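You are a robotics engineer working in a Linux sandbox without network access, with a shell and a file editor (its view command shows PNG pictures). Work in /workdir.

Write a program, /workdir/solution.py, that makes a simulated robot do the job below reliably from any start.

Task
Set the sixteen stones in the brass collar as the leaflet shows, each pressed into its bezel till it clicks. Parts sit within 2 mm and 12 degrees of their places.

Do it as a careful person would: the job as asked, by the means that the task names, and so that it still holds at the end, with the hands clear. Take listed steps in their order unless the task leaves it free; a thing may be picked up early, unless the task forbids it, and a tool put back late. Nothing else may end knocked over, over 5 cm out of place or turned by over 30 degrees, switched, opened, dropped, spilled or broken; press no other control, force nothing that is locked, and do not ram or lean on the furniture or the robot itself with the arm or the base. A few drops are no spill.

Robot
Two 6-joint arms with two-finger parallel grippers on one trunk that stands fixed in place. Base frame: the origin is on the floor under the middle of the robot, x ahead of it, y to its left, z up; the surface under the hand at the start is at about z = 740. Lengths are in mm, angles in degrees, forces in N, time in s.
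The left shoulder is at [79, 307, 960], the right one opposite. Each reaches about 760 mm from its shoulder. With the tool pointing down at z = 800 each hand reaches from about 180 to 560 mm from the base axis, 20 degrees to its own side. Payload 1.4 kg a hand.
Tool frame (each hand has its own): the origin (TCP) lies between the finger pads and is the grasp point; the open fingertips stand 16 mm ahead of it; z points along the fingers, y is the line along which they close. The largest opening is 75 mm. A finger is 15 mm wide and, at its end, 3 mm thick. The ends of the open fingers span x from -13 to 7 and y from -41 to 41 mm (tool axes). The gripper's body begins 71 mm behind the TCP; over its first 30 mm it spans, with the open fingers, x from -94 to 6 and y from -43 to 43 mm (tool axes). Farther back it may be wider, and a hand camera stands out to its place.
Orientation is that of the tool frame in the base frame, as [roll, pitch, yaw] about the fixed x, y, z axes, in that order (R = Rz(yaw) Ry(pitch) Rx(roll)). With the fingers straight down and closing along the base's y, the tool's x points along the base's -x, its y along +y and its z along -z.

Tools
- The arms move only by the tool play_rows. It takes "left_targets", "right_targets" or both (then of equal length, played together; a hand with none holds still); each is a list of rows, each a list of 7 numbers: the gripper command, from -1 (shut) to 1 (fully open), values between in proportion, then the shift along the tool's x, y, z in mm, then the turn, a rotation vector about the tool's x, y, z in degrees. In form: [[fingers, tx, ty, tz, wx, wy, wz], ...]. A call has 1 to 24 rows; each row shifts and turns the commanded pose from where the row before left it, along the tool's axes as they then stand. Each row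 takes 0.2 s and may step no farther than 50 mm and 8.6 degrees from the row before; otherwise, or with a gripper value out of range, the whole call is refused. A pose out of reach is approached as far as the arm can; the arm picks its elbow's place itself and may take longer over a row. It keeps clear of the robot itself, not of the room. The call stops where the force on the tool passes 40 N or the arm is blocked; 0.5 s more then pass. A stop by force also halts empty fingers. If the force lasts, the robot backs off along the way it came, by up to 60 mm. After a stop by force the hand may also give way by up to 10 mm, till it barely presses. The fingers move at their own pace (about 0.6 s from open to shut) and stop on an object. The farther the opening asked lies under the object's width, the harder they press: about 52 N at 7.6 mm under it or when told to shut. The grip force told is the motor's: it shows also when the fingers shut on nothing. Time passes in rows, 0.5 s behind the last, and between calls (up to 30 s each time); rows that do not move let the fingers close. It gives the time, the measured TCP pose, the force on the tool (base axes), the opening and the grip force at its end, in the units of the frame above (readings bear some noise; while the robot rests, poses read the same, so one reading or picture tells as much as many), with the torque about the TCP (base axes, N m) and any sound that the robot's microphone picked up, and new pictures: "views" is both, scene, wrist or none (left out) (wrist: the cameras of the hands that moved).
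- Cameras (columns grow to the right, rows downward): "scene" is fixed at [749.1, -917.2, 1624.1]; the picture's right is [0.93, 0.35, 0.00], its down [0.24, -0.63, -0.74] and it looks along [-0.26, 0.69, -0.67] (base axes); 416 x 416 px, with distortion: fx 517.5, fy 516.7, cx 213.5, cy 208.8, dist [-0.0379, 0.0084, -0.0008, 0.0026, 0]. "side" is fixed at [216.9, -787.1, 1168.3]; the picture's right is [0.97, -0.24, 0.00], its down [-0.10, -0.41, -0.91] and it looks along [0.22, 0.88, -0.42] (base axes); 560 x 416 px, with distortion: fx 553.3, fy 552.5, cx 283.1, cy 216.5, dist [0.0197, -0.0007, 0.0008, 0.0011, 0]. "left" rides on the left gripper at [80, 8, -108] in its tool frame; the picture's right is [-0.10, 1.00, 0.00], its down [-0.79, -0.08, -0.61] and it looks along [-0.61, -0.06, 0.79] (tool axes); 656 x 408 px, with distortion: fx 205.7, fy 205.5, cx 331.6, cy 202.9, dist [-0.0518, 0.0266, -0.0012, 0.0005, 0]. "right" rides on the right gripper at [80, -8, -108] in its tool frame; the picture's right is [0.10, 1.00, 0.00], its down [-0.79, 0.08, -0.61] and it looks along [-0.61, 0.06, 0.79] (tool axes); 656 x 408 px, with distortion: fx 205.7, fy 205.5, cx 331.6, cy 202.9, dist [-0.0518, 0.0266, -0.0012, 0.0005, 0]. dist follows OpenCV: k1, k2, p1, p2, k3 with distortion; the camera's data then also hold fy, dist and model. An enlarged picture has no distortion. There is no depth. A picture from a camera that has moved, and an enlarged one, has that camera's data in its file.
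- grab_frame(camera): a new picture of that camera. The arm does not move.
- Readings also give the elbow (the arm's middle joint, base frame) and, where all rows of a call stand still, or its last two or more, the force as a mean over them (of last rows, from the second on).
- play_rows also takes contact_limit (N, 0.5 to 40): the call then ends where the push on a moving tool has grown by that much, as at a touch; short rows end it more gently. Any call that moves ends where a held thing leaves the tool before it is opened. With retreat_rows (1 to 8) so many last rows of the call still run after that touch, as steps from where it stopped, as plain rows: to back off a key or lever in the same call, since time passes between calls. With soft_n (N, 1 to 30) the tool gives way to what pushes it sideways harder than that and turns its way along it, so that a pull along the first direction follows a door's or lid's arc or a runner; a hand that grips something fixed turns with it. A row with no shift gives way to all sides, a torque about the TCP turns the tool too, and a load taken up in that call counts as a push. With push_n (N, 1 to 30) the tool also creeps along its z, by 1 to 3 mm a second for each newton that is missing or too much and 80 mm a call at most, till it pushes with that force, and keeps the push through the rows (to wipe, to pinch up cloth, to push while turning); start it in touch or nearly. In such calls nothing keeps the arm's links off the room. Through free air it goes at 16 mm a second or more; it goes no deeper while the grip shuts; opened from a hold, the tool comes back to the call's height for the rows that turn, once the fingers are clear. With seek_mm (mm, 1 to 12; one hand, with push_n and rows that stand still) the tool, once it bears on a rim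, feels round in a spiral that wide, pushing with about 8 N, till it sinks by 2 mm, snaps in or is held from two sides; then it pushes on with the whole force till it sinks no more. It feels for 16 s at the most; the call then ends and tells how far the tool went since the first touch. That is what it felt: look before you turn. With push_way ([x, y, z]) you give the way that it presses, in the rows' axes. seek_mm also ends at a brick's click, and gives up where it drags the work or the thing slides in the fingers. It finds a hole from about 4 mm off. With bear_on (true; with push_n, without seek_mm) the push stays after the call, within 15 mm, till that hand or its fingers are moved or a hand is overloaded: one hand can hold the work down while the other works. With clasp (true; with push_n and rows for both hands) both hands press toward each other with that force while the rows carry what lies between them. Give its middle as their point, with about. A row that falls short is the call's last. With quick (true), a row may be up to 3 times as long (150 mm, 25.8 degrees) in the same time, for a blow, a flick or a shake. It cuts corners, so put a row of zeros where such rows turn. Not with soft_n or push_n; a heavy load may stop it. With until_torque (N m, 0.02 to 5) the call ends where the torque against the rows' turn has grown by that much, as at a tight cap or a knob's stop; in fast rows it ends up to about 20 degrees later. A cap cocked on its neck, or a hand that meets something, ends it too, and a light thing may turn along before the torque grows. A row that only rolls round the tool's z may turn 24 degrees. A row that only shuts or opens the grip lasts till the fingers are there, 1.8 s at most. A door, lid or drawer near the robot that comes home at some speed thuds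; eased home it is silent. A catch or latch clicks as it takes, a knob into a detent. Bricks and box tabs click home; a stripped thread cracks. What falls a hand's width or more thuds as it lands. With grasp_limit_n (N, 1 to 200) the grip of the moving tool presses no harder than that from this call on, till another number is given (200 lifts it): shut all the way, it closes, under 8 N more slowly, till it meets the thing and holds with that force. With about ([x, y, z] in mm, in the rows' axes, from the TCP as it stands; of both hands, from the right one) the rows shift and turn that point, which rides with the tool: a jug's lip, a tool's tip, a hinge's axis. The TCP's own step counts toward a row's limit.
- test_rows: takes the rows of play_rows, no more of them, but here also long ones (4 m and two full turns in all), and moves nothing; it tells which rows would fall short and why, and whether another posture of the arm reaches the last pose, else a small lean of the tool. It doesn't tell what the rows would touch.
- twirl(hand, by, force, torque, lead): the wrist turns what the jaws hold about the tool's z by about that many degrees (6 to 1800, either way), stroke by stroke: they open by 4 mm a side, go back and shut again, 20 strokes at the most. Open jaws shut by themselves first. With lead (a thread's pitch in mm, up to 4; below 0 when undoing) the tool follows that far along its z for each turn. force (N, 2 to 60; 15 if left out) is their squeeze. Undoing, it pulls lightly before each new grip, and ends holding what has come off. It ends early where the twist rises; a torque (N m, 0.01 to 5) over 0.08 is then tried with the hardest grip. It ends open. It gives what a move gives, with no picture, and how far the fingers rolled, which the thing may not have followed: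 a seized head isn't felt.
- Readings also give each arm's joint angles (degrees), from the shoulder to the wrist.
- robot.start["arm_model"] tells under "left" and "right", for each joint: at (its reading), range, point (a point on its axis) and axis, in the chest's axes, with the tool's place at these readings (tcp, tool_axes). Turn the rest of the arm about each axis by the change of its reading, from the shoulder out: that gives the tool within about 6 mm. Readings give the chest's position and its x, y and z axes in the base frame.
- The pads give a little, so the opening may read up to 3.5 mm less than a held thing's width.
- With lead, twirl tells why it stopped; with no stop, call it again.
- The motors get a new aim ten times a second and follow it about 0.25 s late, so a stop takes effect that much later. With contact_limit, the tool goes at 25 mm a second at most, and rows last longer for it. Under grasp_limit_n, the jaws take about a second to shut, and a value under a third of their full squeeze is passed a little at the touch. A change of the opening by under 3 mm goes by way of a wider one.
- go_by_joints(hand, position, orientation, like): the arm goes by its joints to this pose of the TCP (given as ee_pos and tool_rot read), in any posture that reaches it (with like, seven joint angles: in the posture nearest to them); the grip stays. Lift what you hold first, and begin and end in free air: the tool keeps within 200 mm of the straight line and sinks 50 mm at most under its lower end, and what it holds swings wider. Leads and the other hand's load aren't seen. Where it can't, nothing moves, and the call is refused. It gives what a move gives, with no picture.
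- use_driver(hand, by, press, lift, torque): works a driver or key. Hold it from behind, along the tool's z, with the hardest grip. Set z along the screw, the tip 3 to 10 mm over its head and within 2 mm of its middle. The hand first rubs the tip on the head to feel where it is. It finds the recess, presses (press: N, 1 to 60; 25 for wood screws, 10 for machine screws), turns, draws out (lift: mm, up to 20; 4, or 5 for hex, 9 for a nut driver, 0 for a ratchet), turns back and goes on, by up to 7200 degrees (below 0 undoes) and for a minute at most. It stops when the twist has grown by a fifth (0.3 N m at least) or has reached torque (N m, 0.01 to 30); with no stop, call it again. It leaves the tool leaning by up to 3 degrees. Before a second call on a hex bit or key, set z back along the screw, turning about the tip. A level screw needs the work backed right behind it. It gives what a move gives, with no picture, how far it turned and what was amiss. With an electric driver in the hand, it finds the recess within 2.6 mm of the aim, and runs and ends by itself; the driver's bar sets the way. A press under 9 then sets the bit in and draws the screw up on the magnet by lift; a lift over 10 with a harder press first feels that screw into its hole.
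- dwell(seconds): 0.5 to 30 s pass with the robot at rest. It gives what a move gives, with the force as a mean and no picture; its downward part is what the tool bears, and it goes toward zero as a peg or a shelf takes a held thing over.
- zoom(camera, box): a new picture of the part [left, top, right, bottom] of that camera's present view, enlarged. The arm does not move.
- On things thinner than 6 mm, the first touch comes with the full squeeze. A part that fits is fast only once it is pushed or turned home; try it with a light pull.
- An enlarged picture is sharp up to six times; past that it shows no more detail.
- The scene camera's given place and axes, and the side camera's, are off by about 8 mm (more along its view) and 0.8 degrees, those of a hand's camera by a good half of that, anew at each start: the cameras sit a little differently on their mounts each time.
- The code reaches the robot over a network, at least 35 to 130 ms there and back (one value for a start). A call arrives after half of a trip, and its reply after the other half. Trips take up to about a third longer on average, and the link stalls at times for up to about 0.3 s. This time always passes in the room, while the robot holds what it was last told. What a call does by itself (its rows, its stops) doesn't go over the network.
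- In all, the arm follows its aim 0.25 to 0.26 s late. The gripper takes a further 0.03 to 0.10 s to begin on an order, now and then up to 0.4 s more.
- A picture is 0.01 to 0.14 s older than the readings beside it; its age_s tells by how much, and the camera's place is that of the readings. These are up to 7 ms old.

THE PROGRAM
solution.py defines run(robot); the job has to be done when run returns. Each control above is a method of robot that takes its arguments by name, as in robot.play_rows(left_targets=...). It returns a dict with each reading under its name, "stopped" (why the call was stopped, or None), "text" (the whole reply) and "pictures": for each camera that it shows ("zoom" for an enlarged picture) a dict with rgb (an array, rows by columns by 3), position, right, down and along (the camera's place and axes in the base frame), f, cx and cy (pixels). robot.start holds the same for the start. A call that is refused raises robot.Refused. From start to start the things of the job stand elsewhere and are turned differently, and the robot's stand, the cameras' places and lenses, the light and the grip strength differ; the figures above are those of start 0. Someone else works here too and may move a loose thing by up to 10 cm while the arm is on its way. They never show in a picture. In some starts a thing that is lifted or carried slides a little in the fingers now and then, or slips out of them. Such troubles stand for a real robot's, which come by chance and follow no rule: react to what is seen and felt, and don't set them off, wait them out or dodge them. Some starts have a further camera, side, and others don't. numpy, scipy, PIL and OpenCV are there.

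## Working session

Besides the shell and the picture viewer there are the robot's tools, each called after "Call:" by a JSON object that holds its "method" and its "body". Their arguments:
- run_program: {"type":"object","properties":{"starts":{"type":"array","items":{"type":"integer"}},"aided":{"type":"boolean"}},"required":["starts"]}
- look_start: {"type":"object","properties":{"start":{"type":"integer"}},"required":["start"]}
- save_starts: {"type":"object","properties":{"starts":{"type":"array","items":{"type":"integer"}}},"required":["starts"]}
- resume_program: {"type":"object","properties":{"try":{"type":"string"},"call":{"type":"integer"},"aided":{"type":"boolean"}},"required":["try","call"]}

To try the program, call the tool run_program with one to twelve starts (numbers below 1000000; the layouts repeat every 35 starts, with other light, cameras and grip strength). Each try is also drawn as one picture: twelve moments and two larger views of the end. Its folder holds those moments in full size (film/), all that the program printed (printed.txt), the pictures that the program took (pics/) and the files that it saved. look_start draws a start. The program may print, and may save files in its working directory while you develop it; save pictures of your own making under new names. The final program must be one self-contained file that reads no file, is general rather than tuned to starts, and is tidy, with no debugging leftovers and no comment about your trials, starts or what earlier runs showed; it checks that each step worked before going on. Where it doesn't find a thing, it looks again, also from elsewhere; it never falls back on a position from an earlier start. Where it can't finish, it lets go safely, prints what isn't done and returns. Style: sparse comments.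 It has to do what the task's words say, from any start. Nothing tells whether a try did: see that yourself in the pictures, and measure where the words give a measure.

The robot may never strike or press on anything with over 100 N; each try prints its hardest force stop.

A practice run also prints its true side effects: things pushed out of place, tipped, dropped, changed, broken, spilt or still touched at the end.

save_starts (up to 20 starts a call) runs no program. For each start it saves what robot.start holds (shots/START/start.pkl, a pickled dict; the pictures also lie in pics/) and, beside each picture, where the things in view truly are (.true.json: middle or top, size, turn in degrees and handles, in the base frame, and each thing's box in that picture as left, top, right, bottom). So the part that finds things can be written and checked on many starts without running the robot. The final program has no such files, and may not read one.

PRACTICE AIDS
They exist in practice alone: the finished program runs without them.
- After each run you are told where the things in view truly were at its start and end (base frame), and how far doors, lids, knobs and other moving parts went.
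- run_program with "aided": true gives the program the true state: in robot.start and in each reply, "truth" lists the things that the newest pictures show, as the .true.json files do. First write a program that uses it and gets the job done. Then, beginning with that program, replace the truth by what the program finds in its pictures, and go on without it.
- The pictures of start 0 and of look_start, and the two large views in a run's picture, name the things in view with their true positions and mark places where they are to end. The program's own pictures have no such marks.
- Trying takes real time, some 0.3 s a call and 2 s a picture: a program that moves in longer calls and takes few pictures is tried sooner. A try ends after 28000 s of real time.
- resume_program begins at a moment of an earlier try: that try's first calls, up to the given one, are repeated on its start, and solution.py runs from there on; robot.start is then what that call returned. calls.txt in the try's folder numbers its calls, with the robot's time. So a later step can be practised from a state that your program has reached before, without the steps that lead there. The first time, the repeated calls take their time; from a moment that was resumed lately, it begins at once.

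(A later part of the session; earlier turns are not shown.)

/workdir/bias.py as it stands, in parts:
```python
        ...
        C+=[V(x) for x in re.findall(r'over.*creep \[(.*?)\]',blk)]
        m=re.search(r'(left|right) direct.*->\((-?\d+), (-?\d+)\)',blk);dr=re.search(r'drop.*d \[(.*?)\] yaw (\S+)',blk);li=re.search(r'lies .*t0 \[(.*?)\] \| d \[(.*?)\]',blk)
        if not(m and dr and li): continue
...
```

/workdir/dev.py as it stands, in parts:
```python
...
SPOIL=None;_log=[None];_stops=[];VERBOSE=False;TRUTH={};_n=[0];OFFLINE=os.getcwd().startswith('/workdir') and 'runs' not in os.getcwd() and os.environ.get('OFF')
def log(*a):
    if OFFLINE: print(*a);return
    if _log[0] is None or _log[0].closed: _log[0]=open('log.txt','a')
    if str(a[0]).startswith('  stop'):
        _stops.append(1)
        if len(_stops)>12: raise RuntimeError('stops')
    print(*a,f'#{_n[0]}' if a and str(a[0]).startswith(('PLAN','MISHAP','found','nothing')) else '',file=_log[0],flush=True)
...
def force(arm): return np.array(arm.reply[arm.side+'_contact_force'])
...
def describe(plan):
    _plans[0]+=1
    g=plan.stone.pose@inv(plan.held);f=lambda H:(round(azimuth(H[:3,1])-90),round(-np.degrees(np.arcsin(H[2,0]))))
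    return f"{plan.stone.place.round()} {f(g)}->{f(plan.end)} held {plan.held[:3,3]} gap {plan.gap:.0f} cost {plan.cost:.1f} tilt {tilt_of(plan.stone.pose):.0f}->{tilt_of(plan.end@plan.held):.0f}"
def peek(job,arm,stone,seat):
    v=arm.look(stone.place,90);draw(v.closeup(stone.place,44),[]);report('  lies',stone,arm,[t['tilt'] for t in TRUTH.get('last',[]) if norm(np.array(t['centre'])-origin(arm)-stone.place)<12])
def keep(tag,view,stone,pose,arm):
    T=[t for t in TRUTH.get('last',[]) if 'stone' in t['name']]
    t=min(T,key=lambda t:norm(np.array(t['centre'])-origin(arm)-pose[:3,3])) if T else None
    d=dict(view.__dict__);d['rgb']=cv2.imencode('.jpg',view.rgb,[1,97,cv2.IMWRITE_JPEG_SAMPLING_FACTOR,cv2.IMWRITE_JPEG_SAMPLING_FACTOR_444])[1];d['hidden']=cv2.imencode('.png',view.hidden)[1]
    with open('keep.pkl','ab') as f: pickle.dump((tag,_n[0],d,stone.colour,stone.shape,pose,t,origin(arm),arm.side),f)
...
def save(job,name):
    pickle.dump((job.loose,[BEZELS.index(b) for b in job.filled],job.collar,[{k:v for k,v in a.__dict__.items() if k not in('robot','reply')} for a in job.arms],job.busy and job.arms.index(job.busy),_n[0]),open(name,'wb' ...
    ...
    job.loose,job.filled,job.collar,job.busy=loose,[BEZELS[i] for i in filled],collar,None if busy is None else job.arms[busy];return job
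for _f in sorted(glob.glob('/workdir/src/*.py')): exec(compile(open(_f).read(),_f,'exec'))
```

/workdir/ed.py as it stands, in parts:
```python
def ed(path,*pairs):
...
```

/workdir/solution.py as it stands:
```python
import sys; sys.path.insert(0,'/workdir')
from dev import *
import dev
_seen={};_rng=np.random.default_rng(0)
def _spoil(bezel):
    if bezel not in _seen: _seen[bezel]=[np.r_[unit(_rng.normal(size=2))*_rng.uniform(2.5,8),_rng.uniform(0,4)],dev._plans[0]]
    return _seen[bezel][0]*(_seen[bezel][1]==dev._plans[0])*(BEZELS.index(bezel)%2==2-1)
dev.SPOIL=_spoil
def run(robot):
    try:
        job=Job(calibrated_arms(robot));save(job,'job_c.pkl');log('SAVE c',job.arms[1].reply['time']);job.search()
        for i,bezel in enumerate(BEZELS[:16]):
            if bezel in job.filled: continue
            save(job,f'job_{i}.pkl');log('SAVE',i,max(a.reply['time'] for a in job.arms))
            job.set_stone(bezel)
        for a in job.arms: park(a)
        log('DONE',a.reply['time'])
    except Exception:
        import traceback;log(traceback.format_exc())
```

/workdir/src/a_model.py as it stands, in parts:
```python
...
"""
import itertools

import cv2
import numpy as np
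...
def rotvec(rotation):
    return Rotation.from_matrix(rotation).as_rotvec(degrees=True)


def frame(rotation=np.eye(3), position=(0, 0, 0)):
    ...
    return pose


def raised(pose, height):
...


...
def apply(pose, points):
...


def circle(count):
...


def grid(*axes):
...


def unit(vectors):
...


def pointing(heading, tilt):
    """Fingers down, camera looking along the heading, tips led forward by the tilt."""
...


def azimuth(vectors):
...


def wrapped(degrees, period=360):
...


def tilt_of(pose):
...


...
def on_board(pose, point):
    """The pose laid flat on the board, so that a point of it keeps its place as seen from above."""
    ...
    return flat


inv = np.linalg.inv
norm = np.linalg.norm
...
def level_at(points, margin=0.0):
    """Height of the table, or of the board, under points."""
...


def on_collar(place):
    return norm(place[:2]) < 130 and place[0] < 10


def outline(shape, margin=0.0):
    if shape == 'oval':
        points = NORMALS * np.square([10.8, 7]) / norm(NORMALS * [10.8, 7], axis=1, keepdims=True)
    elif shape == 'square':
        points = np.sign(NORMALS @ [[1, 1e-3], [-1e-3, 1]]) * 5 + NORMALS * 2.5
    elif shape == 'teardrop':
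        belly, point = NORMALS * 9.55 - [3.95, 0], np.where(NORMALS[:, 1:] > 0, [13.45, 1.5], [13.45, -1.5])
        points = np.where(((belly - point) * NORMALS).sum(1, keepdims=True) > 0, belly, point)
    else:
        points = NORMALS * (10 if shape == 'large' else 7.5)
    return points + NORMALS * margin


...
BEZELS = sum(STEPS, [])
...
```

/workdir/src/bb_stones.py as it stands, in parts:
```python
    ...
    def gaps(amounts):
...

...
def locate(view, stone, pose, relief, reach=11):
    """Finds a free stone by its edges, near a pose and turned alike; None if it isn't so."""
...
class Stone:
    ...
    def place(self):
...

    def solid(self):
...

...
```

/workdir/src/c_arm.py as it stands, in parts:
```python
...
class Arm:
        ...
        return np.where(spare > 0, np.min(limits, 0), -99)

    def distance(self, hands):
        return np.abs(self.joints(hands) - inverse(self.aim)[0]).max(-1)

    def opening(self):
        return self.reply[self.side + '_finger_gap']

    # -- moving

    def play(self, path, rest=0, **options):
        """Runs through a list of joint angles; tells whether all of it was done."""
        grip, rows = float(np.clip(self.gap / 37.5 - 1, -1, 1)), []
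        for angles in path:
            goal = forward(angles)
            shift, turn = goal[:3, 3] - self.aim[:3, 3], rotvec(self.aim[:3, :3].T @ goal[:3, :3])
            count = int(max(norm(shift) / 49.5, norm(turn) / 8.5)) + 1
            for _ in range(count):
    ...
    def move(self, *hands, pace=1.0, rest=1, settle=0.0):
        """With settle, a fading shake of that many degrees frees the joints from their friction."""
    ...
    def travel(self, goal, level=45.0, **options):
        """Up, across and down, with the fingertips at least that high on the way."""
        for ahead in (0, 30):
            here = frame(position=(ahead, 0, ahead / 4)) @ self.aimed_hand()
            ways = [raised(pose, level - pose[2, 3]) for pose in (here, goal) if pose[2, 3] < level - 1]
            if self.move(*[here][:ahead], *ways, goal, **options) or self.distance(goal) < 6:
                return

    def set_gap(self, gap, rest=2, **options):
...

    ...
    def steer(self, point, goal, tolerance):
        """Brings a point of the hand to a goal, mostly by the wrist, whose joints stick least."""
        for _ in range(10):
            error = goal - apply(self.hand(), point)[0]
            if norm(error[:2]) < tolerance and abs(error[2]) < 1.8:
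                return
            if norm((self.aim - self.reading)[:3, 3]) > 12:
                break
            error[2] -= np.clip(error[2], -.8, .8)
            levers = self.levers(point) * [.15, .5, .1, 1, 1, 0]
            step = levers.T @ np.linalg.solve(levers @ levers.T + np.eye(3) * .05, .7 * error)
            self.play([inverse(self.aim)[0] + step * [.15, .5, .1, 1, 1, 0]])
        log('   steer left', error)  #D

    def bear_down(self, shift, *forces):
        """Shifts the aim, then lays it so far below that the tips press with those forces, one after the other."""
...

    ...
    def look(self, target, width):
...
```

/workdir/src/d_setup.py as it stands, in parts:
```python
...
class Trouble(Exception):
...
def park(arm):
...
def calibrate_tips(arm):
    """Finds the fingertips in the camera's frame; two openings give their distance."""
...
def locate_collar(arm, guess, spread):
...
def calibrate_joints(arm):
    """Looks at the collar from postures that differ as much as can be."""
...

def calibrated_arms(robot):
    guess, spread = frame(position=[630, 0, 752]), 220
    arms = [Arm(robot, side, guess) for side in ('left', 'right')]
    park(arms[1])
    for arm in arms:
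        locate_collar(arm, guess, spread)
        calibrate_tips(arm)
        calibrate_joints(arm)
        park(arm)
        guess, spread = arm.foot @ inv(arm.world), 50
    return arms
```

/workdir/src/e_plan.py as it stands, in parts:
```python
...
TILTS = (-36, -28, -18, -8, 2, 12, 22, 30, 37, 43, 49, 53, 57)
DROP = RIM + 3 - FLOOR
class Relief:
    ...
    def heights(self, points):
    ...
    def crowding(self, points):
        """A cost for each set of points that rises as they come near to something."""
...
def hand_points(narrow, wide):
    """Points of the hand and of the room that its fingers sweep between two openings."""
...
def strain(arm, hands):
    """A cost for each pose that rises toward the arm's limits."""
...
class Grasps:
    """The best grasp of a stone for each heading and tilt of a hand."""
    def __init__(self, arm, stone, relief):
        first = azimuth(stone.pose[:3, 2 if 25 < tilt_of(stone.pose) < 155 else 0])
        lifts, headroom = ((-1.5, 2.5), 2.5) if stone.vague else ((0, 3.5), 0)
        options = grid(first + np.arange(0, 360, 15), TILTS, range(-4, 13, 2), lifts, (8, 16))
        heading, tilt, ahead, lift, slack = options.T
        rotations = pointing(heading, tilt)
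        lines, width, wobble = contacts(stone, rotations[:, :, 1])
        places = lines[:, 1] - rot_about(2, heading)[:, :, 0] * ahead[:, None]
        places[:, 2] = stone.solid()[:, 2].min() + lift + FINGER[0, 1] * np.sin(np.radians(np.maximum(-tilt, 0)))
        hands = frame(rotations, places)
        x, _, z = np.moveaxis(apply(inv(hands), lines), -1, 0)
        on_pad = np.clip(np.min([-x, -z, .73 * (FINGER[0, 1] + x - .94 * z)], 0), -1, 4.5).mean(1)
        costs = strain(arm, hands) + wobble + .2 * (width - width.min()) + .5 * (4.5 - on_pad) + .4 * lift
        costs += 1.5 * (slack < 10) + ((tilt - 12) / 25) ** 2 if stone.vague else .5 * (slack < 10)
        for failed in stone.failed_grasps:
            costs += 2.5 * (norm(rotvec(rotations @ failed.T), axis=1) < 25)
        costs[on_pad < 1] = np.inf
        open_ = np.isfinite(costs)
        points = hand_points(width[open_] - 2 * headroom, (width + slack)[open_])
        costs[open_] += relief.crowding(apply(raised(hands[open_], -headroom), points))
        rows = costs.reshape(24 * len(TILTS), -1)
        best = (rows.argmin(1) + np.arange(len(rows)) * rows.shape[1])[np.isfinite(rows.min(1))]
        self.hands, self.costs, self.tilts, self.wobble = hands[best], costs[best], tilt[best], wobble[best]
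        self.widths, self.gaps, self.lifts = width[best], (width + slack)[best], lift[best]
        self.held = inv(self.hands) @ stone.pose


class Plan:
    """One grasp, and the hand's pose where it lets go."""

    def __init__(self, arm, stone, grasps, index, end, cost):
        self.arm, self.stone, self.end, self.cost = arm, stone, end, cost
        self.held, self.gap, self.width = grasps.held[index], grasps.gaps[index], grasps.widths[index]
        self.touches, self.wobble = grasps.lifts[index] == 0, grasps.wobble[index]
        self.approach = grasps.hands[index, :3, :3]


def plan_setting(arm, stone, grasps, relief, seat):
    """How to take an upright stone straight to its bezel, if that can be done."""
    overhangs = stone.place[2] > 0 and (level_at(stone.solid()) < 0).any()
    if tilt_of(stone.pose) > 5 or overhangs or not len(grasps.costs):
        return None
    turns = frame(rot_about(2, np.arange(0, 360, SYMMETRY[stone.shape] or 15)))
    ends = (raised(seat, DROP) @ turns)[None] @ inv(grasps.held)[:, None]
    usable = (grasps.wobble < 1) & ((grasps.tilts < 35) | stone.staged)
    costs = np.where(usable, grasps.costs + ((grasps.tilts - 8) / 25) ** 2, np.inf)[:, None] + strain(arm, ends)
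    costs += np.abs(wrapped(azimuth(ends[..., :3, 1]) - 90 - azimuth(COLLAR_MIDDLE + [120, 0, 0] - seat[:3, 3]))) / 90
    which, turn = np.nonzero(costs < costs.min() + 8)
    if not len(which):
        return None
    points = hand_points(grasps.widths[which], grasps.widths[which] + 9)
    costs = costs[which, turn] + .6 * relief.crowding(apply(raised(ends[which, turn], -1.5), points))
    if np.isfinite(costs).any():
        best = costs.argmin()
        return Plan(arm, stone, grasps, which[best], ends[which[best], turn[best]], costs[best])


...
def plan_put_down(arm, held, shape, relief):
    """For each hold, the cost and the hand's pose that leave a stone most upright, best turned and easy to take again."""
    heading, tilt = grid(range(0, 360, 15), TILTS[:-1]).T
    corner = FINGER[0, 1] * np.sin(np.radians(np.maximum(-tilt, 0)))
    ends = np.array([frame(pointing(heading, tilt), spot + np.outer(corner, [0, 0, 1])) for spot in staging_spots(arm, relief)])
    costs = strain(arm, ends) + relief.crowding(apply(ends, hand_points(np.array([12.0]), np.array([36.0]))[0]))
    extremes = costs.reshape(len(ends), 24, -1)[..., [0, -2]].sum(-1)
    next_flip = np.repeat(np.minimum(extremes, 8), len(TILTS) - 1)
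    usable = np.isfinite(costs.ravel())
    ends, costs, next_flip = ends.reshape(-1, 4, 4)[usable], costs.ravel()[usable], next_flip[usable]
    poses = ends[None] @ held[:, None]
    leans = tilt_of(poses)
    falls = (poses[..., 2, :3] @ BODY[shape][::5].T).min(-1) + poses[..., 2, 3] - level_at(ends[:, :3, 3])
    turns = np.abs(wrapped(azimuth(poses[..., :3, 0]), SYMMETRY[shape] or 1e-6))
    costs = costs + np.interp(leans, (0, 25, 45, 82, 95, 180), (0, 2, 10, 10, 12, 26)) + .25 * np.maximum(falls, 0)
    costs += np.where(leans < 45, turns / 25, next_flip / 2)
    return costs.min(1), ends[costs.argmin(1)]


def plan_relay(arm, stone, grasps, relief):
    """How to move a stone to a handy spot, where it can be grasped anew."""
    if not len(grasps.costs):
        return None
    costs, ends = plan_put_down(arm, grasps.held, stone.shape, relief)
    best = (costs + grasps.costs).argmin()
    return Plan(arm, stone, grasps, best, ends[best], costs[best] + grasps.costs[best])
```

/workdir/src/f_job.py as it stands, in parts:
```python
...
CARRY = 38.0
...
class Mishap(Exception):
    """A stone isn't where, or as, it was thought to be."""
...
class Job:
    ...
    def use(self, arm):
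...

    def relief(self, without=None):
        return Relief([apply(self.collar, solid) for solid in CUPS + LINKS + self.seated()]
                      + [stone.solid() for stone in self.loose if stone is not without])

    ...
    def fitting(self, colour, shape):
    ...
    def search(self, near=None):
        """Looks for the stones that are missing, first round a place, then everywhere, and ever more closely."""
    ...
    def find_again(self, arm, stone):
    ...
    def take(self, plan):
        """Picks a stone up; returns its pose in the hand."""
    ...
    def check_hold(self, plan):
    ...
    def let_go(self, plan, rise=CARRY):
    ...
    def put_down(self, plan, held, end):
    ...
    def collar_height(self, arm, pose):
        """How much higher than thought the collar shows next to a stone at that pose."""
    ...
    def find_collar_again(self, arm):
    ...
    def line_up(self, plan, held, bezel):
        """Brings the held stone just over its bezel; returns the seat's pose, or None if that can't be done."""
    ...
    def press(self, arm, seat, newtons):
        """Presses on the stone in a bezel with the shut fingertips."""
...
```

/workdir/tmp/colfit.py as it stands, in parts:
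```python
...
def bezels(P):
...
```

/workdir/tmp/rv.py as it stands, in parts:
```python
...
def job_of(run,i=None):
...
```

```bash
cd /workdir && python st.py 032 && sed -n '/^class Job/,$p' src/f_job.py | grep -v '#D$' | sed -n '/def reach_round/,$p'
```

```text
032_start0 snap 16 plans 38 relay 14 over 79 search 2 nothing 1 WRONG 12 stop 0 other 0 | DONE 2681.1  clicked:57,118,157,200,239,276,321 otherwise:99
032_start5 snap 16 plans 37 relay 15 over 73 search 3 nothing 1 WRONG 13 stop 0 other 0 | DONE 2547.8  clicked:58,95,136,175,219,258 otherwise:191,263
032_start7 snap 16 plans 34 relay 12 over 64 search 2 nothing 1 WRONG 13 stop 0 other 0 | DONE 2610.7  clicked:59,118,151,180,225,286
032_start10 snap 16 plans 29 relay 9 over 53 search 1 nothing 0 WRONG 7 stop 0 other 0 | DONE 2021.8  clicked:50,81,114,177
    def reach_round(self, plan, grasp, hover):
        """Lowers the open fingers on both sides of a stone."""
        arm, (x, y, z) = plan.arm, grasp[:3, 3]
        for _ in range(3):
            arm.move(raised(grasp, hover), settle=.4)
            for height in (4, 4, 0):
                above = arm.hand()[2, 3] - z
                if height or above < 8:
                    arm.steer(np.zeros(3), [x, y, z + above], 1.2)
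                    arm.bear_down([0, 0, height - above], *((1, 2) if plan.touches and not height else ()))
            error = (arm.hand() - grasp)[:3, 3]
            if norm(error[:2]) < 2.5 and abs(error[2]) < 4:
                return
        raise Mishap('the fingers do not get round it')

    def take(self, plan):
        """Picks a stone up; returns its pose in the hand."""
        arm, stone = plan.arm, plan.stone
        hover = np.ptp(stone.solid()[:, 2]) + 10
        arm.gap = plan.gap
        arm.travel(raised(stone.pose @ inv(plan.held), hover), settle=.6)
        if stone.vague:
            level = self.collar_height(arm, stone.pose)
            pose = None if level is None else raised(stone.pose, level)
        else:
            pose = locate(view, stone, stone.pose, self.relief(stone))
        if pose is None:
            raise Mishap('it lies otherwise')
        self.reach_round(plan, pose @ inv(plan.held), hover)
        arm.set_gap(0, 5)
        if abs(arm.opening() + 1.5 - plan.width) > (10 if stone.vague else 2.5 + plan.wobble):
            raise Mishap('it is not between the fingers')
        held = inv(arm.hand()) @ pose
        held[1, 3] = plan.held[1, 3]
        if stone.vague:
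            arm.move(raised(arm.hand(), 8), pace=.4, settle=.3)
            lifted = self.collar_height(arm, arm.hand() @ held)
            if lifted is None or lifted > level + 2:
                arm.move(raised(arm.hand(), -8), pace=.4, settle=.3)
                raise Mishap('the collar comes along')
        else:
            held = self.measure_hold(plan, held)
        arm.move(raised(arm.hand(), CARRY - arm.hand()[2, 3]), pace=.6)
        return held

    def measure_hold(self, plan, held):
        """A picture tells the line on which a grasped stone lies; the fingertips on the ground tell how far along."""
        arm, stone = plan.arm, plan.stone
        view = arm.look((arm.hand() @ held)[:3, 3], 90)
        pose = follow(view, stone, view.hand @ held, 1.2)
        ray = unit(pose[:3, 3] - view.pose[:3, 3])
        tips, bottom = (apply(view.hand, points)[:, 2].min()
                        for points in (np.vstack(finger_pieces(plan.width)), apply(held, BODY[stone.shape])))
        if plan.touches:
            pose[:3, 3] += ray * ray[2] * np.clip(tips - bottom - TIP_GAP, -4, 3) / (ray[2] ** 2 + .15)
        return inv(view.hand) @ pose

    def check_hold(self, plan):
        if plan.arm.opening() < 5:
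            raise Mishap('it has slipped out')

    def let_go(self, plan, rise=CARRY):
        plan.arm.set_gap(max(plan.width, plan.arm.opening()) + 9, 3)
        plan.arm.move(raised(plan.arm.hand(), rise), pace=.6)

    def put_down(self, plan, held, end):
        arm, stone = plan.arm, plan.stone
        points = np.vstack([apply(held, BODY[stone.shape]), *finger_pieces(plan.width)])
        end = raised(end, level_at(end[:3, 3]) - apply(end, points)[:, 2].min())
        arm.travel(raised(end, 12), CARRY, settle=.4)
        self.check_hold(plan)
        arm.bear_down([0, 0, end[2, 3] - arm.hand()[2, 3]], 1, 2)
        stone.pose, stone.failed_grasps, stone.staged = arm.hand() @ held, [], True
        self.let_go(plan)
        self.find_again(arm, stone)

    def sight_collar(self, view, others=()):
        """The collar's pose as this view shows it, or None."""
        pose, local = view.pose, inv(self.collar)
        view.pose = local @ pose
        others = [*others, *(stone.solid() for stone in self.loose if on_collar(stone.place))]
        found = align_to_collar(view, 6, self.seated() + [apply(local, other) for other in others], firmness=2)
        collar, view.pose, self.collar_lost = pose @ inv(view.pose), pose, found is None
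        return None if found is None else collar

    def collar_height(self, arm, pose):
        """How much higher than thought the collar shows next to a stone at that pose."""
        view = arm.look(.7 * pose[:3, 3] + .3 * apply(self.collar, COLLAR_MIDDLE)[0], 200)
        collar = self.sight_collar(view, [apply(pose, BODY['large'])])
        return None if collar is None else apply(collar @ inv(self.collar), pose[:3, 3])[0, 2] - pose[2, 3]

    def find_collar_again(self, arm):
        middle = apply(self.collar, COLLAR_MIDDLE)[0]
        hands = arm.viewpoints(middle, (260, 320))
        steepness = unit((hands @ arm.eye)[:, :3, 3] - middle)[:, 2]
        arm.gap = 0
        arm.travel(hands[(steepness - arm.distance(hands) / 900).argmax()], rest=2)
        self.collar = find_collar(arm.look(middle, 480), self.collar, 110, range(-30, 31, 3))[1]
        collar = self.sight_collar(arm.look(apply(self.collar, COLLAR_MIDDLE)[0], 300))
        self.collar = on_board(self.collar if collar is None else collar, COLLAR_MIDDLE)

    def line_up(self, plan, held, bezel):
        """Brings the held stone just over its bezel; returns the seat's pose, or None if that can't be done."""
        arm, stone = plan.arm, plan.stone
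        arm.travel(raised(plan.end @ plan.held @ inv(held), 4), CARRY, settle=.8)
        for attempt in range(8):
            self.check_hold(plan)
            view = arm.look(apply(self.collar, .7 * bezel.seat[:3, 3] + .3 * COLLAR_MIDDLE)[0], 200)
            pose = follow(view, stone, view.hand @ held, .4)
            slide = (inv(view.hand) @ pose - held)[:3, 3]
            collar = self.sight_collar(view, [apply(pose, BODY[stone.shape])])
            if norm(slide) > 1.5 or collar is None:
                return None
            seat = collar @ bezel.seat
            goal = seat[:3, 3] + [0, 0, DROP] + (SPOIL(bezel) if SPOIL else 0)
            error = goal - pose[:3, 3]
            twist = wrapped(azimuth(seat[:3, 0]) - azimuth(pose[:3, 0]), SYMMETRY[stone.shape] or 1e-6)
            if norm(error[:2]) < .5 + .1 * attempt and abs(error[2]) < 1.9 + .1 * attempt and abs(twist) < 2 + .3 * attempt:
                self.collar = on_board(collar, bezel.seat[:3, 3])
                stone.pose = pose
                return seat
            if abs(twist) > 1.5:
                arm.move(nudged(view.hand, np.r_[error[:2], max(error[2] + 2, 0), 0, 0, twist], pose[:3, 3]), settle=.5)
            arm.steer(held[:3, 3] + slide, goal, .35)

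    def press(self, arm, seat, newtons):
        """Presses on the stone in a bezel with the shut fingertips."""
        rotation, top = arm.hand()[:3, :3], seat[:3, 3] + [0, 0, HALF_HEIGHT]
        point = np.array([-np.interp(-rotation[2, 0], (-.35, 0, .35, .65), (10, 6, 3, 1.5)), 0, 0])
        hand = frame(rotation, top - rotation @ point)
        arm.set_gap(0, 3)
        arm.move(raised(hand, 9), settle=.4)
        arm.steer(point, top + [0, 0, 9], 1)
        arm.bear_down([0, 0, -9], *np.arange(2, newtons + 1, 2), newtons)
        arm.bear_down([0, 0, 0], -newtons / 2, -newtons)
        arm.move(raised(hand, 25))

    # -- the order of things

    def plan(self, bezel):
        """The cheapest way to set a stone, or else to move one; tells which it is."""
        def choices(stones):
            for stone in stones:
                relief = self.relief(stone)
                yield from ((arm, stone, Grasps(arm, stone, relief), relief) for arm in self.arms)

        def cheapest(plans):
            return min(filter(None, plans), key=lambda plan: plan.cost, default=None)

        def near(places, within):
            return [stone for stone in self.loose if any(1e-6 < norm(stone.place - place) < within for place in places)]

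        seat = self.collar @ bezel.seat
        fitting = self.fitting(bezel.colour, bezel.shape)
        in_the_way = [stone for stone in self.loose if stone.vague]
        options = list(choices(in_the_way or fitting))
        if not in_the_way and (plan := cheapest(plan_setting(*option, seat) for option in options)):
            return plan, True
        plan = cheapest(plan_relay(*option) for option in options)
        plan = plan or cheapest(plan_relay(*option) for option in choices(near([s.place for s in in_the_way or fitting], 60)))
        if not plan:
            raise Trouble(f'no hand can get at a {bezel.name}')
        return plan, False

    def carry_out(self, plan, direct, bezel):
        arm, stone = plan.arm, plan.stone
        held = self.take(plan)
        if not direct:
            return self.put_down(plan, held, plan.end)
        clicks = arm.clicks
        seat = self.line_up(plan, held, bezel)
        if seat is None:
            return self.put_down(plan, held, plan_put_down(arm, held[None], stone.shape, self.relief(stone))[1][0])
        self.let_go(plan, 16)
        stone.pose = seat
        for newtons in (8, 14):
            self.press(arm, seat, newtons)
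            if arm.clicks > clicks:
                break
        else:
            raise Mishap('it has not clicked')
        self.loose.remove(stone)
        self.filled.append(bezel)

    def set_stone(self, bezel):
        for _ in range(14):
            if not self.fitting(bezel.colour, bezel.shape):
                self.search()
            if self.collar_lost:
                self.find_collar_again(self.busy)
                self.collar_lost = False
            plan, direct = self.plan(bezel)
            self.use(plan.arm)
            try:
                self.carry_out(plan, direct, bezel)
            except Mishap as mishap:
                plan.stone.failed_grasps.append(plan.approach)
                self.let_go(plan)
                self.find_again(plan.arm, plan.stone)
            if bezel in self.filled:
                return
        raise Trouble(f'the {bezel.name} will not go in')
```

```bash
cd /workdir && cat runs/03[02]*/log.txt | grep '  over' | sed 's/.*over \[//; s/\].*//' | python -c "
import sys,numpy as np
a=np.linalg.norm(np.loadtxt(sys.stdin),axis=1);print(len(a),np.percentile(a,[50,90,97,99]).round(2),np.sort(a)[-25:].round(1))"
python - <<'F'
from ed import ed
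ed('src/c_arm.py',
"            if self.move(*[here][:ahead], *ways, goal, **options) or self.distance(goal) < 6:\n",
"            if self.move(*[here][:ahead], *ways, goal, **options) or self.distance(goal) < 6 or self.has_dropped():\n",
"    # -- moving\n",
"""    def has_dropped(self):
        return 'left the tool' in (self.reply['stopped'] or '')

    # -- moving
""",
"if norm((self.aim - self.reading)[:3, 3]) > 12:","if norm((self.aim - self.reading)[:3, 3]) > 12 or self.has_dropped():")
ed('src/a_model.py',("def on_collar(place)","def outline("),"",
"import itertools\n","import itertools\nfrom dataclasses import dataclass\n")
ed('src/e_plan.py',
("class Plan:","def plan_setting"),
'''    def plan(self, kind, index, end, cost):
        return Plan(kind, self.arm, self.stone, self.held[index], end, cost,
                    self.gaps[index], self.widths[index], self.wobble[index], self.lifts[index] == 0)


@dataclass
class Plan:
    """To set, relay or drag a stone: its pose in the hand's frame, and the hand's pose where it lets go."""
    kind: str
    arm: Arm
    stone: Stone
    held: np.ndarray
    end: np.ndarray
    cost: float
    gap: float
    width: float = 0.0
    wobble: float = 0.0
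    touches: bool = False


''',
"        self.held = inv(self.hands) @ stone.pose\n\n\n","        self.arm, self.stone, self.held = arm, stone, inv(self.hands) @ stone.pose\n\n",
"return Plan(arm, stone, grasps, which[best], ends[which[best], turn[best]], costs[best])","return grasps.plan('set', which[best], ends[which[best], turn[best]], costs[best])",
"    return Plan(arm, stone, grasps, best, ends[best], costs[best] + grasps.costs[best])\n",
"""    return grasps.plan('relay', best, ends[best], costs[best] + grasps.costs[best])


def plan_drag(arm, stone, relief):
    \"\"\"How to draw a stone nearer and onto free ground, with the fingertips on its top.\"\"\"
    outward = unit((stone.place - arm.world[:3, 3]) * [1, 1, 0])
    ways = np.c_[circle(24), np.zeros(24)]
    ground = stone.place + np.einsum('d,wk->wdk', (15, 25, 40, 55), ways)[:, :, None] + 13 * ways
    blocked = (relief.heights(ground)[..., 0] > stone.solid()[:, 2].min() + 3).mean((1, 2))
    way = ways[(10 * blocked + ways @ outward).argmin()]
    heading, tilt = grid(azimuth(outward) + np.arange(-60, 61, 10), (*TILTS[5:], 60, 63)).T
    hands = frame(pointing(heading, tilt), [*stone.place[:2], stone.solid()[:, 2].max()])
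    points = hand_points(np.zeros(1), np.full(1, 4.0))[0]
    costs = tilt / 40 + sum(2.5 * (norm(rotvec(hands[:, :3, :3] @ failed.T), axis=1) < 8) for failed in stone.failed_grasps)
    for length in (0, 20, 40):
        ends = frame(position=length * way) @ hands
        costs = costs + strain(arm, ends) + relief.crowding(apply(ends, points))
    best = costs.argmin()
    if np.isfinite(costs[best]):
        return Plan('drag', arm, stone, inv(hands[best]) @ stone.pose, ends[best], costs[best], 4.0)
""",
"    costs = strain(arm, ends) + relief.crowding(apply(ends, hand_points(np.array([12.0]), np.array([36.0]))[0]))\n",
"    points = hand_points(np.full(1, 12.0), np.full(1, 36.0))[0]\n    costs = strain(arm, ends) + np.minimum(relief.crowding(apply(ends, points)), 60)\n")
s=open('src/f_job.py').read()
s=s.replace('on_collar(','self.on_collar(');open('src/f_job.py','w').write(s)
ed('src/f_job.py',
"    def relief(self, without=None):",
"""    def clicks(self):
        return sum(arm.clicks for arm in self.arms)

    def on_collar(self, place):
        x, y, _ = apply(inv(self.collar), place)[0]
        return np.hypot(x, y) < 130 and x < 10

    def relief(self, without=None):""",
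("    def reach_round(self","        for _ in range(3):"),
'''    def approach(self, plan):
        """Brings the hand over a stone; returns the stone's pose as seen from there, and the hand's height over its goal."""
        arm, stone = plan.arm, plan.stone
        hover = 10 + (plan.kind != 'drag') * np.ptp(stone.solid()[:, 2])
        arm.gap = plan.gap
        arm.travel(raised(stone.pose @ inv(plan.held), hover), settle=.6)
        if stone.vague:
            level = self.collar_height(arm, stone.pose)
            pose = None if level is None else raised(stone.pose, level)
        else:
            view = arm.look(stone.place, 90)
            pose = locate(view, stone, stone.pose, self.relief(stone))
            keep('hover', view, stone, stone.pose if pose is None else pose, arm)  #D
        log('  hover', np.array(locate.quality) * 100, *(() if pose is None else (pose[:3, 3] - stone.place, round(wrapped(azimuth(pose[:3, 0]) - azimuth(stone.pose[:3, 0])), 1))))  #D
        if pose is None:
            raise Mishap('it lies otherwise')
        return pose, hover

    def drag(self, plan):
        arm, stone = plan.arm, plan.stone
        shift = (plan.end @ plan.held - stone.pose)[:3, 3]
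        pose, hover = self.approach(plan)
        hand = pose @ inv(plan.held)
        arm.move(raised(hand, hover), settle=.4)
        arm.steer(np.zeros(3), raised(hand, hover)[:3, 3], 1.2)
        arm.bear_down([0, 0, hand[2, 3] - arm.hand()[2, 3]], 1, 2, 3)
        log('  drag', (arm.hand() - hand)[:3, 3], force(arm))  #D
        arm.bear_down(shift)
        log('  drag', (arm.hand() - hand)[:3, 3], force(arm))  #D
        stone.pose = frame(position=shift / 2) @ stone.pose
        arm.move(raised(arm.hand(), CARRY), pace=.6)
        self.find_again(arm, stone)

    def reach_round(self, plan, grasp, hover):
        """Lowers the open fingers on both sides of a stone."""
        arm, (x, y, z) = plan.arm, grasp[:3, 3]
''',
("        hover = np.ptp(stone.solid()[:, 2]) + 10\n","        self.reach_round(plan, pose"),"        pose, hover = self.approach(plan)\n",
"if lifted is None or lifted > level + 2:","if lifted is None or lifted > pose[2, 3] - stone.place[2] + 2:",
"        arm.move(raised(arm.hand(), CARRY - arm.hand()[2, 3]), pace=.6)\n        return held\n",
"        arm.move(raised(arm.hand(), CARRY - arm.hand()[2, 3]), pace=.6)\n        self.check_hold(plan)\n        return held\n",
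"        if plan.arm.opening() < 5:\n",
"        if plan.arm.opening() < 5 or plan.arm.has_dropped():\n            plan.stone.pose = on_board(plan.arm.hand() @ plan.held, np.zeros(3))\n",
"[0, 0, DROP] + (SPOIL(bezel) if SPOIL else 0)\n","[0, 0, DROP]\n            goal = goal + (SPOIL(bezel) if SPOIL else 0)  #D\n",
("    def press(self","        rotation, top"),
'''    def press(self, arm, seat, newtons):
        """Presses on the stone in a bezel with the shut fingertips."""
''',
("    def plan(self, bezel):",None),
'''    def plan(self, bezel):
        """The cheapest way to set a stone; failing that, to bring one to where it can be taken."""
        def choices(stones):
            for stone in stones:
                relief = self.relief(stone)
                yield from ((arm, stone, Grasps(arm, stone, relief), relief) for arm in self.arms)

        def cheapest(plans):
            return min(filter(None, plans), key=lambda plan: plan.cost, default=None)

        strays = [stone for stone in self.loose if stone.vague]
        stones = strays or self.fitting(bezel.colour, bezel.shape)
        if not stones:
            raise Trouble(f'a {bezel.shape} {bezel.colour} stone is not to be found')
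        neighbours = [other for other in self.loose
                      if other not in stones and min(norm(other.place - stone.place) for stone in stones) < 60]
        options = list(choices(stones))
        plan = (cheapest(plan_setting(*option, self.collar @ bezel.seat) for option in options if not strays)
                or cheapest(plan_relay(*option) for option in options)
                or cheapest(plan_relay(*option) for option in choices(neighbours))
                or cheapest(plan_drag(arm, stone, relief) for arm, stone, _, relief in options))
        if not plan:
            raise Trouble(f'no hand can get at a {stones[0].shape} {stones[0].colour} stone')
        return plan

    def carry_out(self, plan, bezel):
        arm, stone, clicks = plan.arm, plan.stone, self.clicks()
        if plan.kind == 'drag':
            return self.drag(plan)
        held = self.take(plan)
        if plan.kind == 'relay':
            return self.put_down(plan, held, plan.end)
        seat = self.line_up(plan, held, bezel)
        if seat is None:
            return self.put_down(plan, held, plan_put_down(arm, held[None], stone.shape, self.relief(stone))[1][0])
        self.let_go(plan, 16)
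        stone.pose = seat
        peek(self, arm, stone, seat)  #D
        for newtons in (8, 14):
            self.press(arm, seat, newtons)
            if self.clicks() > clicks:
                return
        raise Mishap('it has not clicked')

    def set_stone(self, bezel):
        clicks = self.clicks()
        for _ in range(20):
            if self.collar_lost:
                self.find_collar_again(self.busy)
            if not self.fitting(bezel.colour, bezel.shape):
                self.search()
            plan = self.plan(bezel)
            log('PLAN', bezel.name, plan.arm.side, plan.kind, describe(plan), 't', max(arm.reply['time'] for arm in self.arms))  #D
            self.use(plan.arm)
            plan.stone.failed_grasps.append((plan.stone.pose @ inv(plan.held))[:3, :3])
            try:
                self.carry_out(plan, bezel)
            except Mishap as mishap:
                log('MISHAP', mishap)  #D
                self.let_go(plan)
                self.find_again(plan.arm, plan.stone)
            if self.clicks() > clicks:
                self.loose = [stone for stone in self.loose if norm((stone.pose - self.collar @ bezel.seat)[:2, 3]) > 12]
                return self.filled.append(bezel)
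        raise Trouble(f'the {bezel.name} will not go in')


def withdraw(arm):
    """Lays down what the hand may hold, and clears away."""
    if arm.gap == 0 and arm.opening() > 5:
        hand = arm.hand()
        arm.move(raised(hand, min(level_at(hand[:3, 3]) + 14 - hand[2, 3], 0)), pace=.5)
        arm.set_gap(arm.opening() + 10, 3)
    park(arm)


def run(robot):
    guess = frame(position=[630, 0, 752])
    job = Job([Arm(robot, side, guess) for side in ('left', 'right')])
    try:
        calibrate(job.arms)
        save(job, 'job_c.pkl'), log('SAVE c', job.arms[1].reply['time'])  #D
        job.search()
        for bezel in BEZELS:
            job.set_stone(bezel)
    except (Trouble, robot.Refused) as trouble:
        print('Stopped:', trouble)
        print('Not set:', '; '.join(bezel.name for bezel in BEZELS if bezel not in job.filled))
    else:
        print('All sixteen stones have clicked into their bezels.')
    for arm in job.arms:
        withdraw(arm)
''')
ed('src/d_setup.py',("def calibrated_arms",None),
'''def calibrate(arms):
    guess, spread = arms[0].collar, 220
    park(arms[1])
    for arm in arms:
        locate_collar(arm, guess, spread)
        calibrate_tips(arm)
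        calibrate_joints(arm)
        park(arm)
        guess, spread = arm.foot @ inv(arm.world), 50
''')
ed('dev.py',"for _f in sorted(","def calibrated_arms(robot):\n    arms=[Arm(robot,side,frame(position=[630,0,752])) for side in ('left','right')];calibrate(arms);return arms\nfor _f in sorted(")
ed('src/f_job.py',"        save(job, 'job_c.pkl'), log('SAVE c', job.arms[1].reply['time'])  #D\n","")
ed('bias.py',"(left|right) direct","(left|right) set")
F
cat > tmp/t21.py <<'F'
from rv import *
job=job_of('030_start9',0)
for s in job.loose:
    rel=job.relief(s);G=[len(Grasps(a,s,rel).costs) for a in job.arms]
    if max(G)<6: print(s.shape,s.colour,s.place,round(tilt_of(s.pose)),G,[p and describe(p)+str((p.end@p.held-s.pose)[:3,3]) for a in job.arms for p in [plan_drag(a,s,rel)]])
print(job.plan(BEZELS[0]).kind)
F
cd tmp && python t21.py
```

```text
674 [0.24 0.54 0.64 0.78] [0.6 0.6 0.6 0.6 0.6 0.6 0.6 0.7 0.7 0.7 0.7 0.7 0.7 0.7 0.7 0.7 0.7 0.8
 0.8 0.8 0.8 0.8 0.8 0.8 0.8]Traceback (most recent call last):
  File "/workdir/tmp/t21.py", line 4, in <module>
    rel=job.relief(s);G=[len(Grasps(a,s,rel).costs) for a in job.arms]
                             ~~~~~~^^^^^^^^^
  File "/workdir/src/e_plan.py", line 72, in __init__
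    lifts, headroom = ((-1.5, 2.5), 2.5) if stone.vague else ((0, 3.5), 0)
                                            ^^^^^^^^^^^
AttributeError: 'Stone' object has no attribute 'vague'
```

```bash
cd /workdir && ls && wc -l src/*.py dev.py && cat mk.sh && cat dev.py
```

```text
__pycache__
bias.py
callno.py
data
dev.py
devlib.py
ed.py
exp.py
lg.sh
mk.sh
pic.py
pics
runs
sh.py
shots
solution.py
src
st.py
start0
tmp
tools_sheet.py
  231 src/a_model.py
  172 src/b_vision.py
  276 src/bb_stones.py
  225 src/c_arm.py
   95 src/d_setup.py
  195 src/e_plan.py
  444 src/f_job.py
   63 dev.py
 1701 total
#!/bin/bash
# mk.sh fresh | arms N | job RUN K   [last bezel]
case $1 in
 fresh) I="job=Job(calibrated_arms(robot));save(job,'job_c.pkl');log('SAVE c',job.arms[1].reply['time']);job.search()"; E=${2:-16};;
 arms) I="job=Job(load_arms(robot,pickle.load(open('/workdir/data/arms$2.pkl','rb'))));job.search()"; E=${3:-16};;
 job) I="job=restore(robot,'/workdir/runs/$2/job_$3.pkl')"; E=${4:-16};;
esac
cat > solution.py <<F
import sys; sys.path.insert(0,'/workdir')
from dev import *
import dev
_seen={};_rng=np.random.default_rng(${SEED:-0})
def _spoil(bezel):
    if bezel not in _seen: _seen[bezel]=[np.r_[unit(_rng.normal(size=2))*_rng.uniform(2.5,8),_rng.uniform(0,4)],dev._plans[0]]
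    return _seen[bezel][0]*(_seen[bezel][1]==dev._plans[0])*(BEZELS.index(bezel)%${SPOIL:-99}==${SPOIL:-0}-1)
dev.SPOIL=_spoil
def run(robot):
    try:
        $I
        for i,bezel in enumerate(BEZELS[:$E]):
            if bezel in job.filled: continue
            save(job,f'job_{i}.pkl');log('SAVE',i,max(a.reply['time'] for a in job.arms))
            job.set_stone(bezel)
        for a in job.arms: park(a)
        log('DONE',a.reply['time'])
    except Exception:
        import traceback;log(traceback.format_exc())
F
import sys,glob,os,pickle,time
import numpy as np
np.set_printoptions(suppress=True,precision=1,linewidth=220,legacy='1.25')
SPOIL=None;_log=[None];_stops=[];VERBOSE=False;TRUTH={};_n=[0];OFFLINE=os.getcwd().startswith('/workdir') and 'runs' not in os.getcwd() and os.environ.get('OFF')
def log(*a):
    if OFFLINE: print(*a);return
    if _log[0] is None or _log[0].closed: _log[0]=open('log.txt','a')
    if str(a[0]).startswith('  stop'):
        _stops.append(1)
        if len(_stops)>12: raise RuntimeError('stops')
    print(*a,f'#{_n[0]}' if a and str(a[0]).startswith(('PLAN','MISHAP','found','nothing')) else '',file=_log[0],flush=True)
def hear(arm):
    h=[x for x in arm.reply['text'].split('\n') if x.startswith('heard')]
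    if h: log('   ',*h)
def note(r):
    if r.get('truth'): TRUTH['last']=r['truth']
    if 'heard' in r['text']: log('    zoom',[x for x in r['text'].split('\n') if 'heard' in x])
def force(arm): return np.array(arm.reply[arm.side+'_contact_force'])
def draw(view,solids,edges=(),big=False):
    if OFFLINE: return
    im=np.ascontiguousarray(view.rgb[...,::-1]).copy()
    for X in solids: cv2.polylines(im,[np.round(cv2.convexHull(view.project(X).astype(np.float32))*8).astype(np.int32)],True,(0,255,0),1,cv2.LINE_AA,3)
    for q in edges: cv2.circle(im,np.round(q*8).astype(int),6,(255,0,255),-1,cv2.LINE_AA,3)
    _n[0]+=1;cv2.imwrite(f'd{_n[0]:04d}{"b" if big else ""}.jpg',im if big else im[34:-34,34:-34],[1,88])
def origin(arm):
    W=(arm.foot@inv(arm.world))[:3,3];return np.array([round((W[0]-586)/50)*50+586,round((W[1]-6)/50)*50+6,752])
def report(tag,stone,arm,*more):
    T=[t for t in TRUTH.get('last',[]) if 'stone' in t['name']];o=()
    if T:
        t=min(T,key=lambda t:norm(np.array(t['centre'])-origin(arm)-stone.place));d=stone.place-(np.array(t['centre'])-origin(arm))
        ok=t['name'].split()[0]==stone.shape and t['name'].split()[-2]==stone.colour and abs(t['tilt']-tilt_of(stone.pose))<12
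        o=('| d',d,'yaw',round(wrapped(azimuth(stone.pose[:3,0])-t['yaw']+90,SYMMETRY[stone.shape] or 1e-6),1),'' if ok else f"WRONG {t['name']} {t['tilt']}")
    log(tag,stone.shape,stone.colour,stone.place.round(),'t%d'%tilt_of(stone.pose),*more,*o)
_plans=[0]
def describe(plan):
    _plans[0]+=1
    g=plan.stone.pose@inv(plan.held);f=lambda H:(round(azimuth(H[:3,1])-90),round(-np.degrees(np.arcsin(H[2,0]))))
    return f"{plan.stone.place.round()} {f(g)}->{f(plan.end)} held {plan.held[:3,3]} gap {plan.gap:.0f} cost {plan.cost:.1f} tilt {tilt_of(plan.stone.pose):.0f}->{tilt_of(plan.end@plan.held):.0f}"
def peek(job,arm,stone,seat):
    v=arm.look(stone.place,90);draw(v.closeup(stone.place,44),[]);report('  lies',stone,arm,[t['tilt'] for t in TRUTH.get('last',[]) if norm(np.array(t['centre'])-origin(arm)-stone.place)<12])
def keep(tag,view,stone,pose,arm):
    T=[t for t in TRUTH.get('last',[]) if 'stone' in t['name']]
    t=min(T,key=lambda t:norm(np.array(t['centre'])-origin(arm)-pose[:3,3])) if T else None
    d=dict(view.__dict__);d['rgb']=cv2.imencode('.jpg',view.rgb,[1,97,cv2.IMWRITE_JPEG_SAMPLING_FACTOR,cv2.IMWRITE_JPEG_SAMPLING_FACTOR_444])[1];d['hidden']=cv2.imencode('.png',view.hidden)[1]
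    with open('keep.pkl','ab') as f: pickle.dump((tag,_n[0],d,stone.colour,stone.shape,pose,t,origin(arm),arm.side),f)
def kept(run):
    f=open(glob.glob(f'/workdir/runs/{run}keep.pkl' if run[-1]=='/' else f'/workdir/runs/{run}*/keep.pkl')[0],'rb')
    while f.peek(1):
        tag,n,d,colour,shape,pose,t,o,side=pickle.load(f);v=View.__new__(View);v.__dict__.update(d);v.rgb=cv2.imdecode(d['rgb'],1);v.hidden=cv2.imdecode(d['hidden'],0)
        yield tag,n,v,Stone(colour,shape,pose),pose,t,o,side
def save(job,name):
    pickle.dump((job.loose,[BEZELS.index(b) for b in job.filled],job.collar,[{k:v for k,v in a.__dict__.items() if k not in('robot','reply')} for a in job.arms],job.busy and job.arms.index(job.busy),_n[0]),open(name,'wb'))
def load_arms(robot,D):
    arms=[]
    for d in D:
        a=Arm.__new__(Arm);a.clicks=0;a.drift=np.zeros(3);a.__dict__.update(d);a.robot=robot;a.take_reading(robot.start);arms.append(a)
    return arms
def restore(robot,path):
    loose,filled,collar,D,busy,_n[0]=pickle.load(open(path,'rb'));job=Job(load_arms(robot,D))
    job.loose,job.filled,job.collar,job.busy=loose,[BEZELS[i] for i in filled],collar,None if busy is None else job.arms[busy];return job
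def calibrated_arms(robot):
    arms=[Arm(robot,side,frame(position=[630,0,752])) for side in ('left','right')];calibrate(arms);return arms
for _f in sorted(glob.glob('/workdir/src/*.py')): exec(compile(open(_f).read(),_f,'exec'))
```

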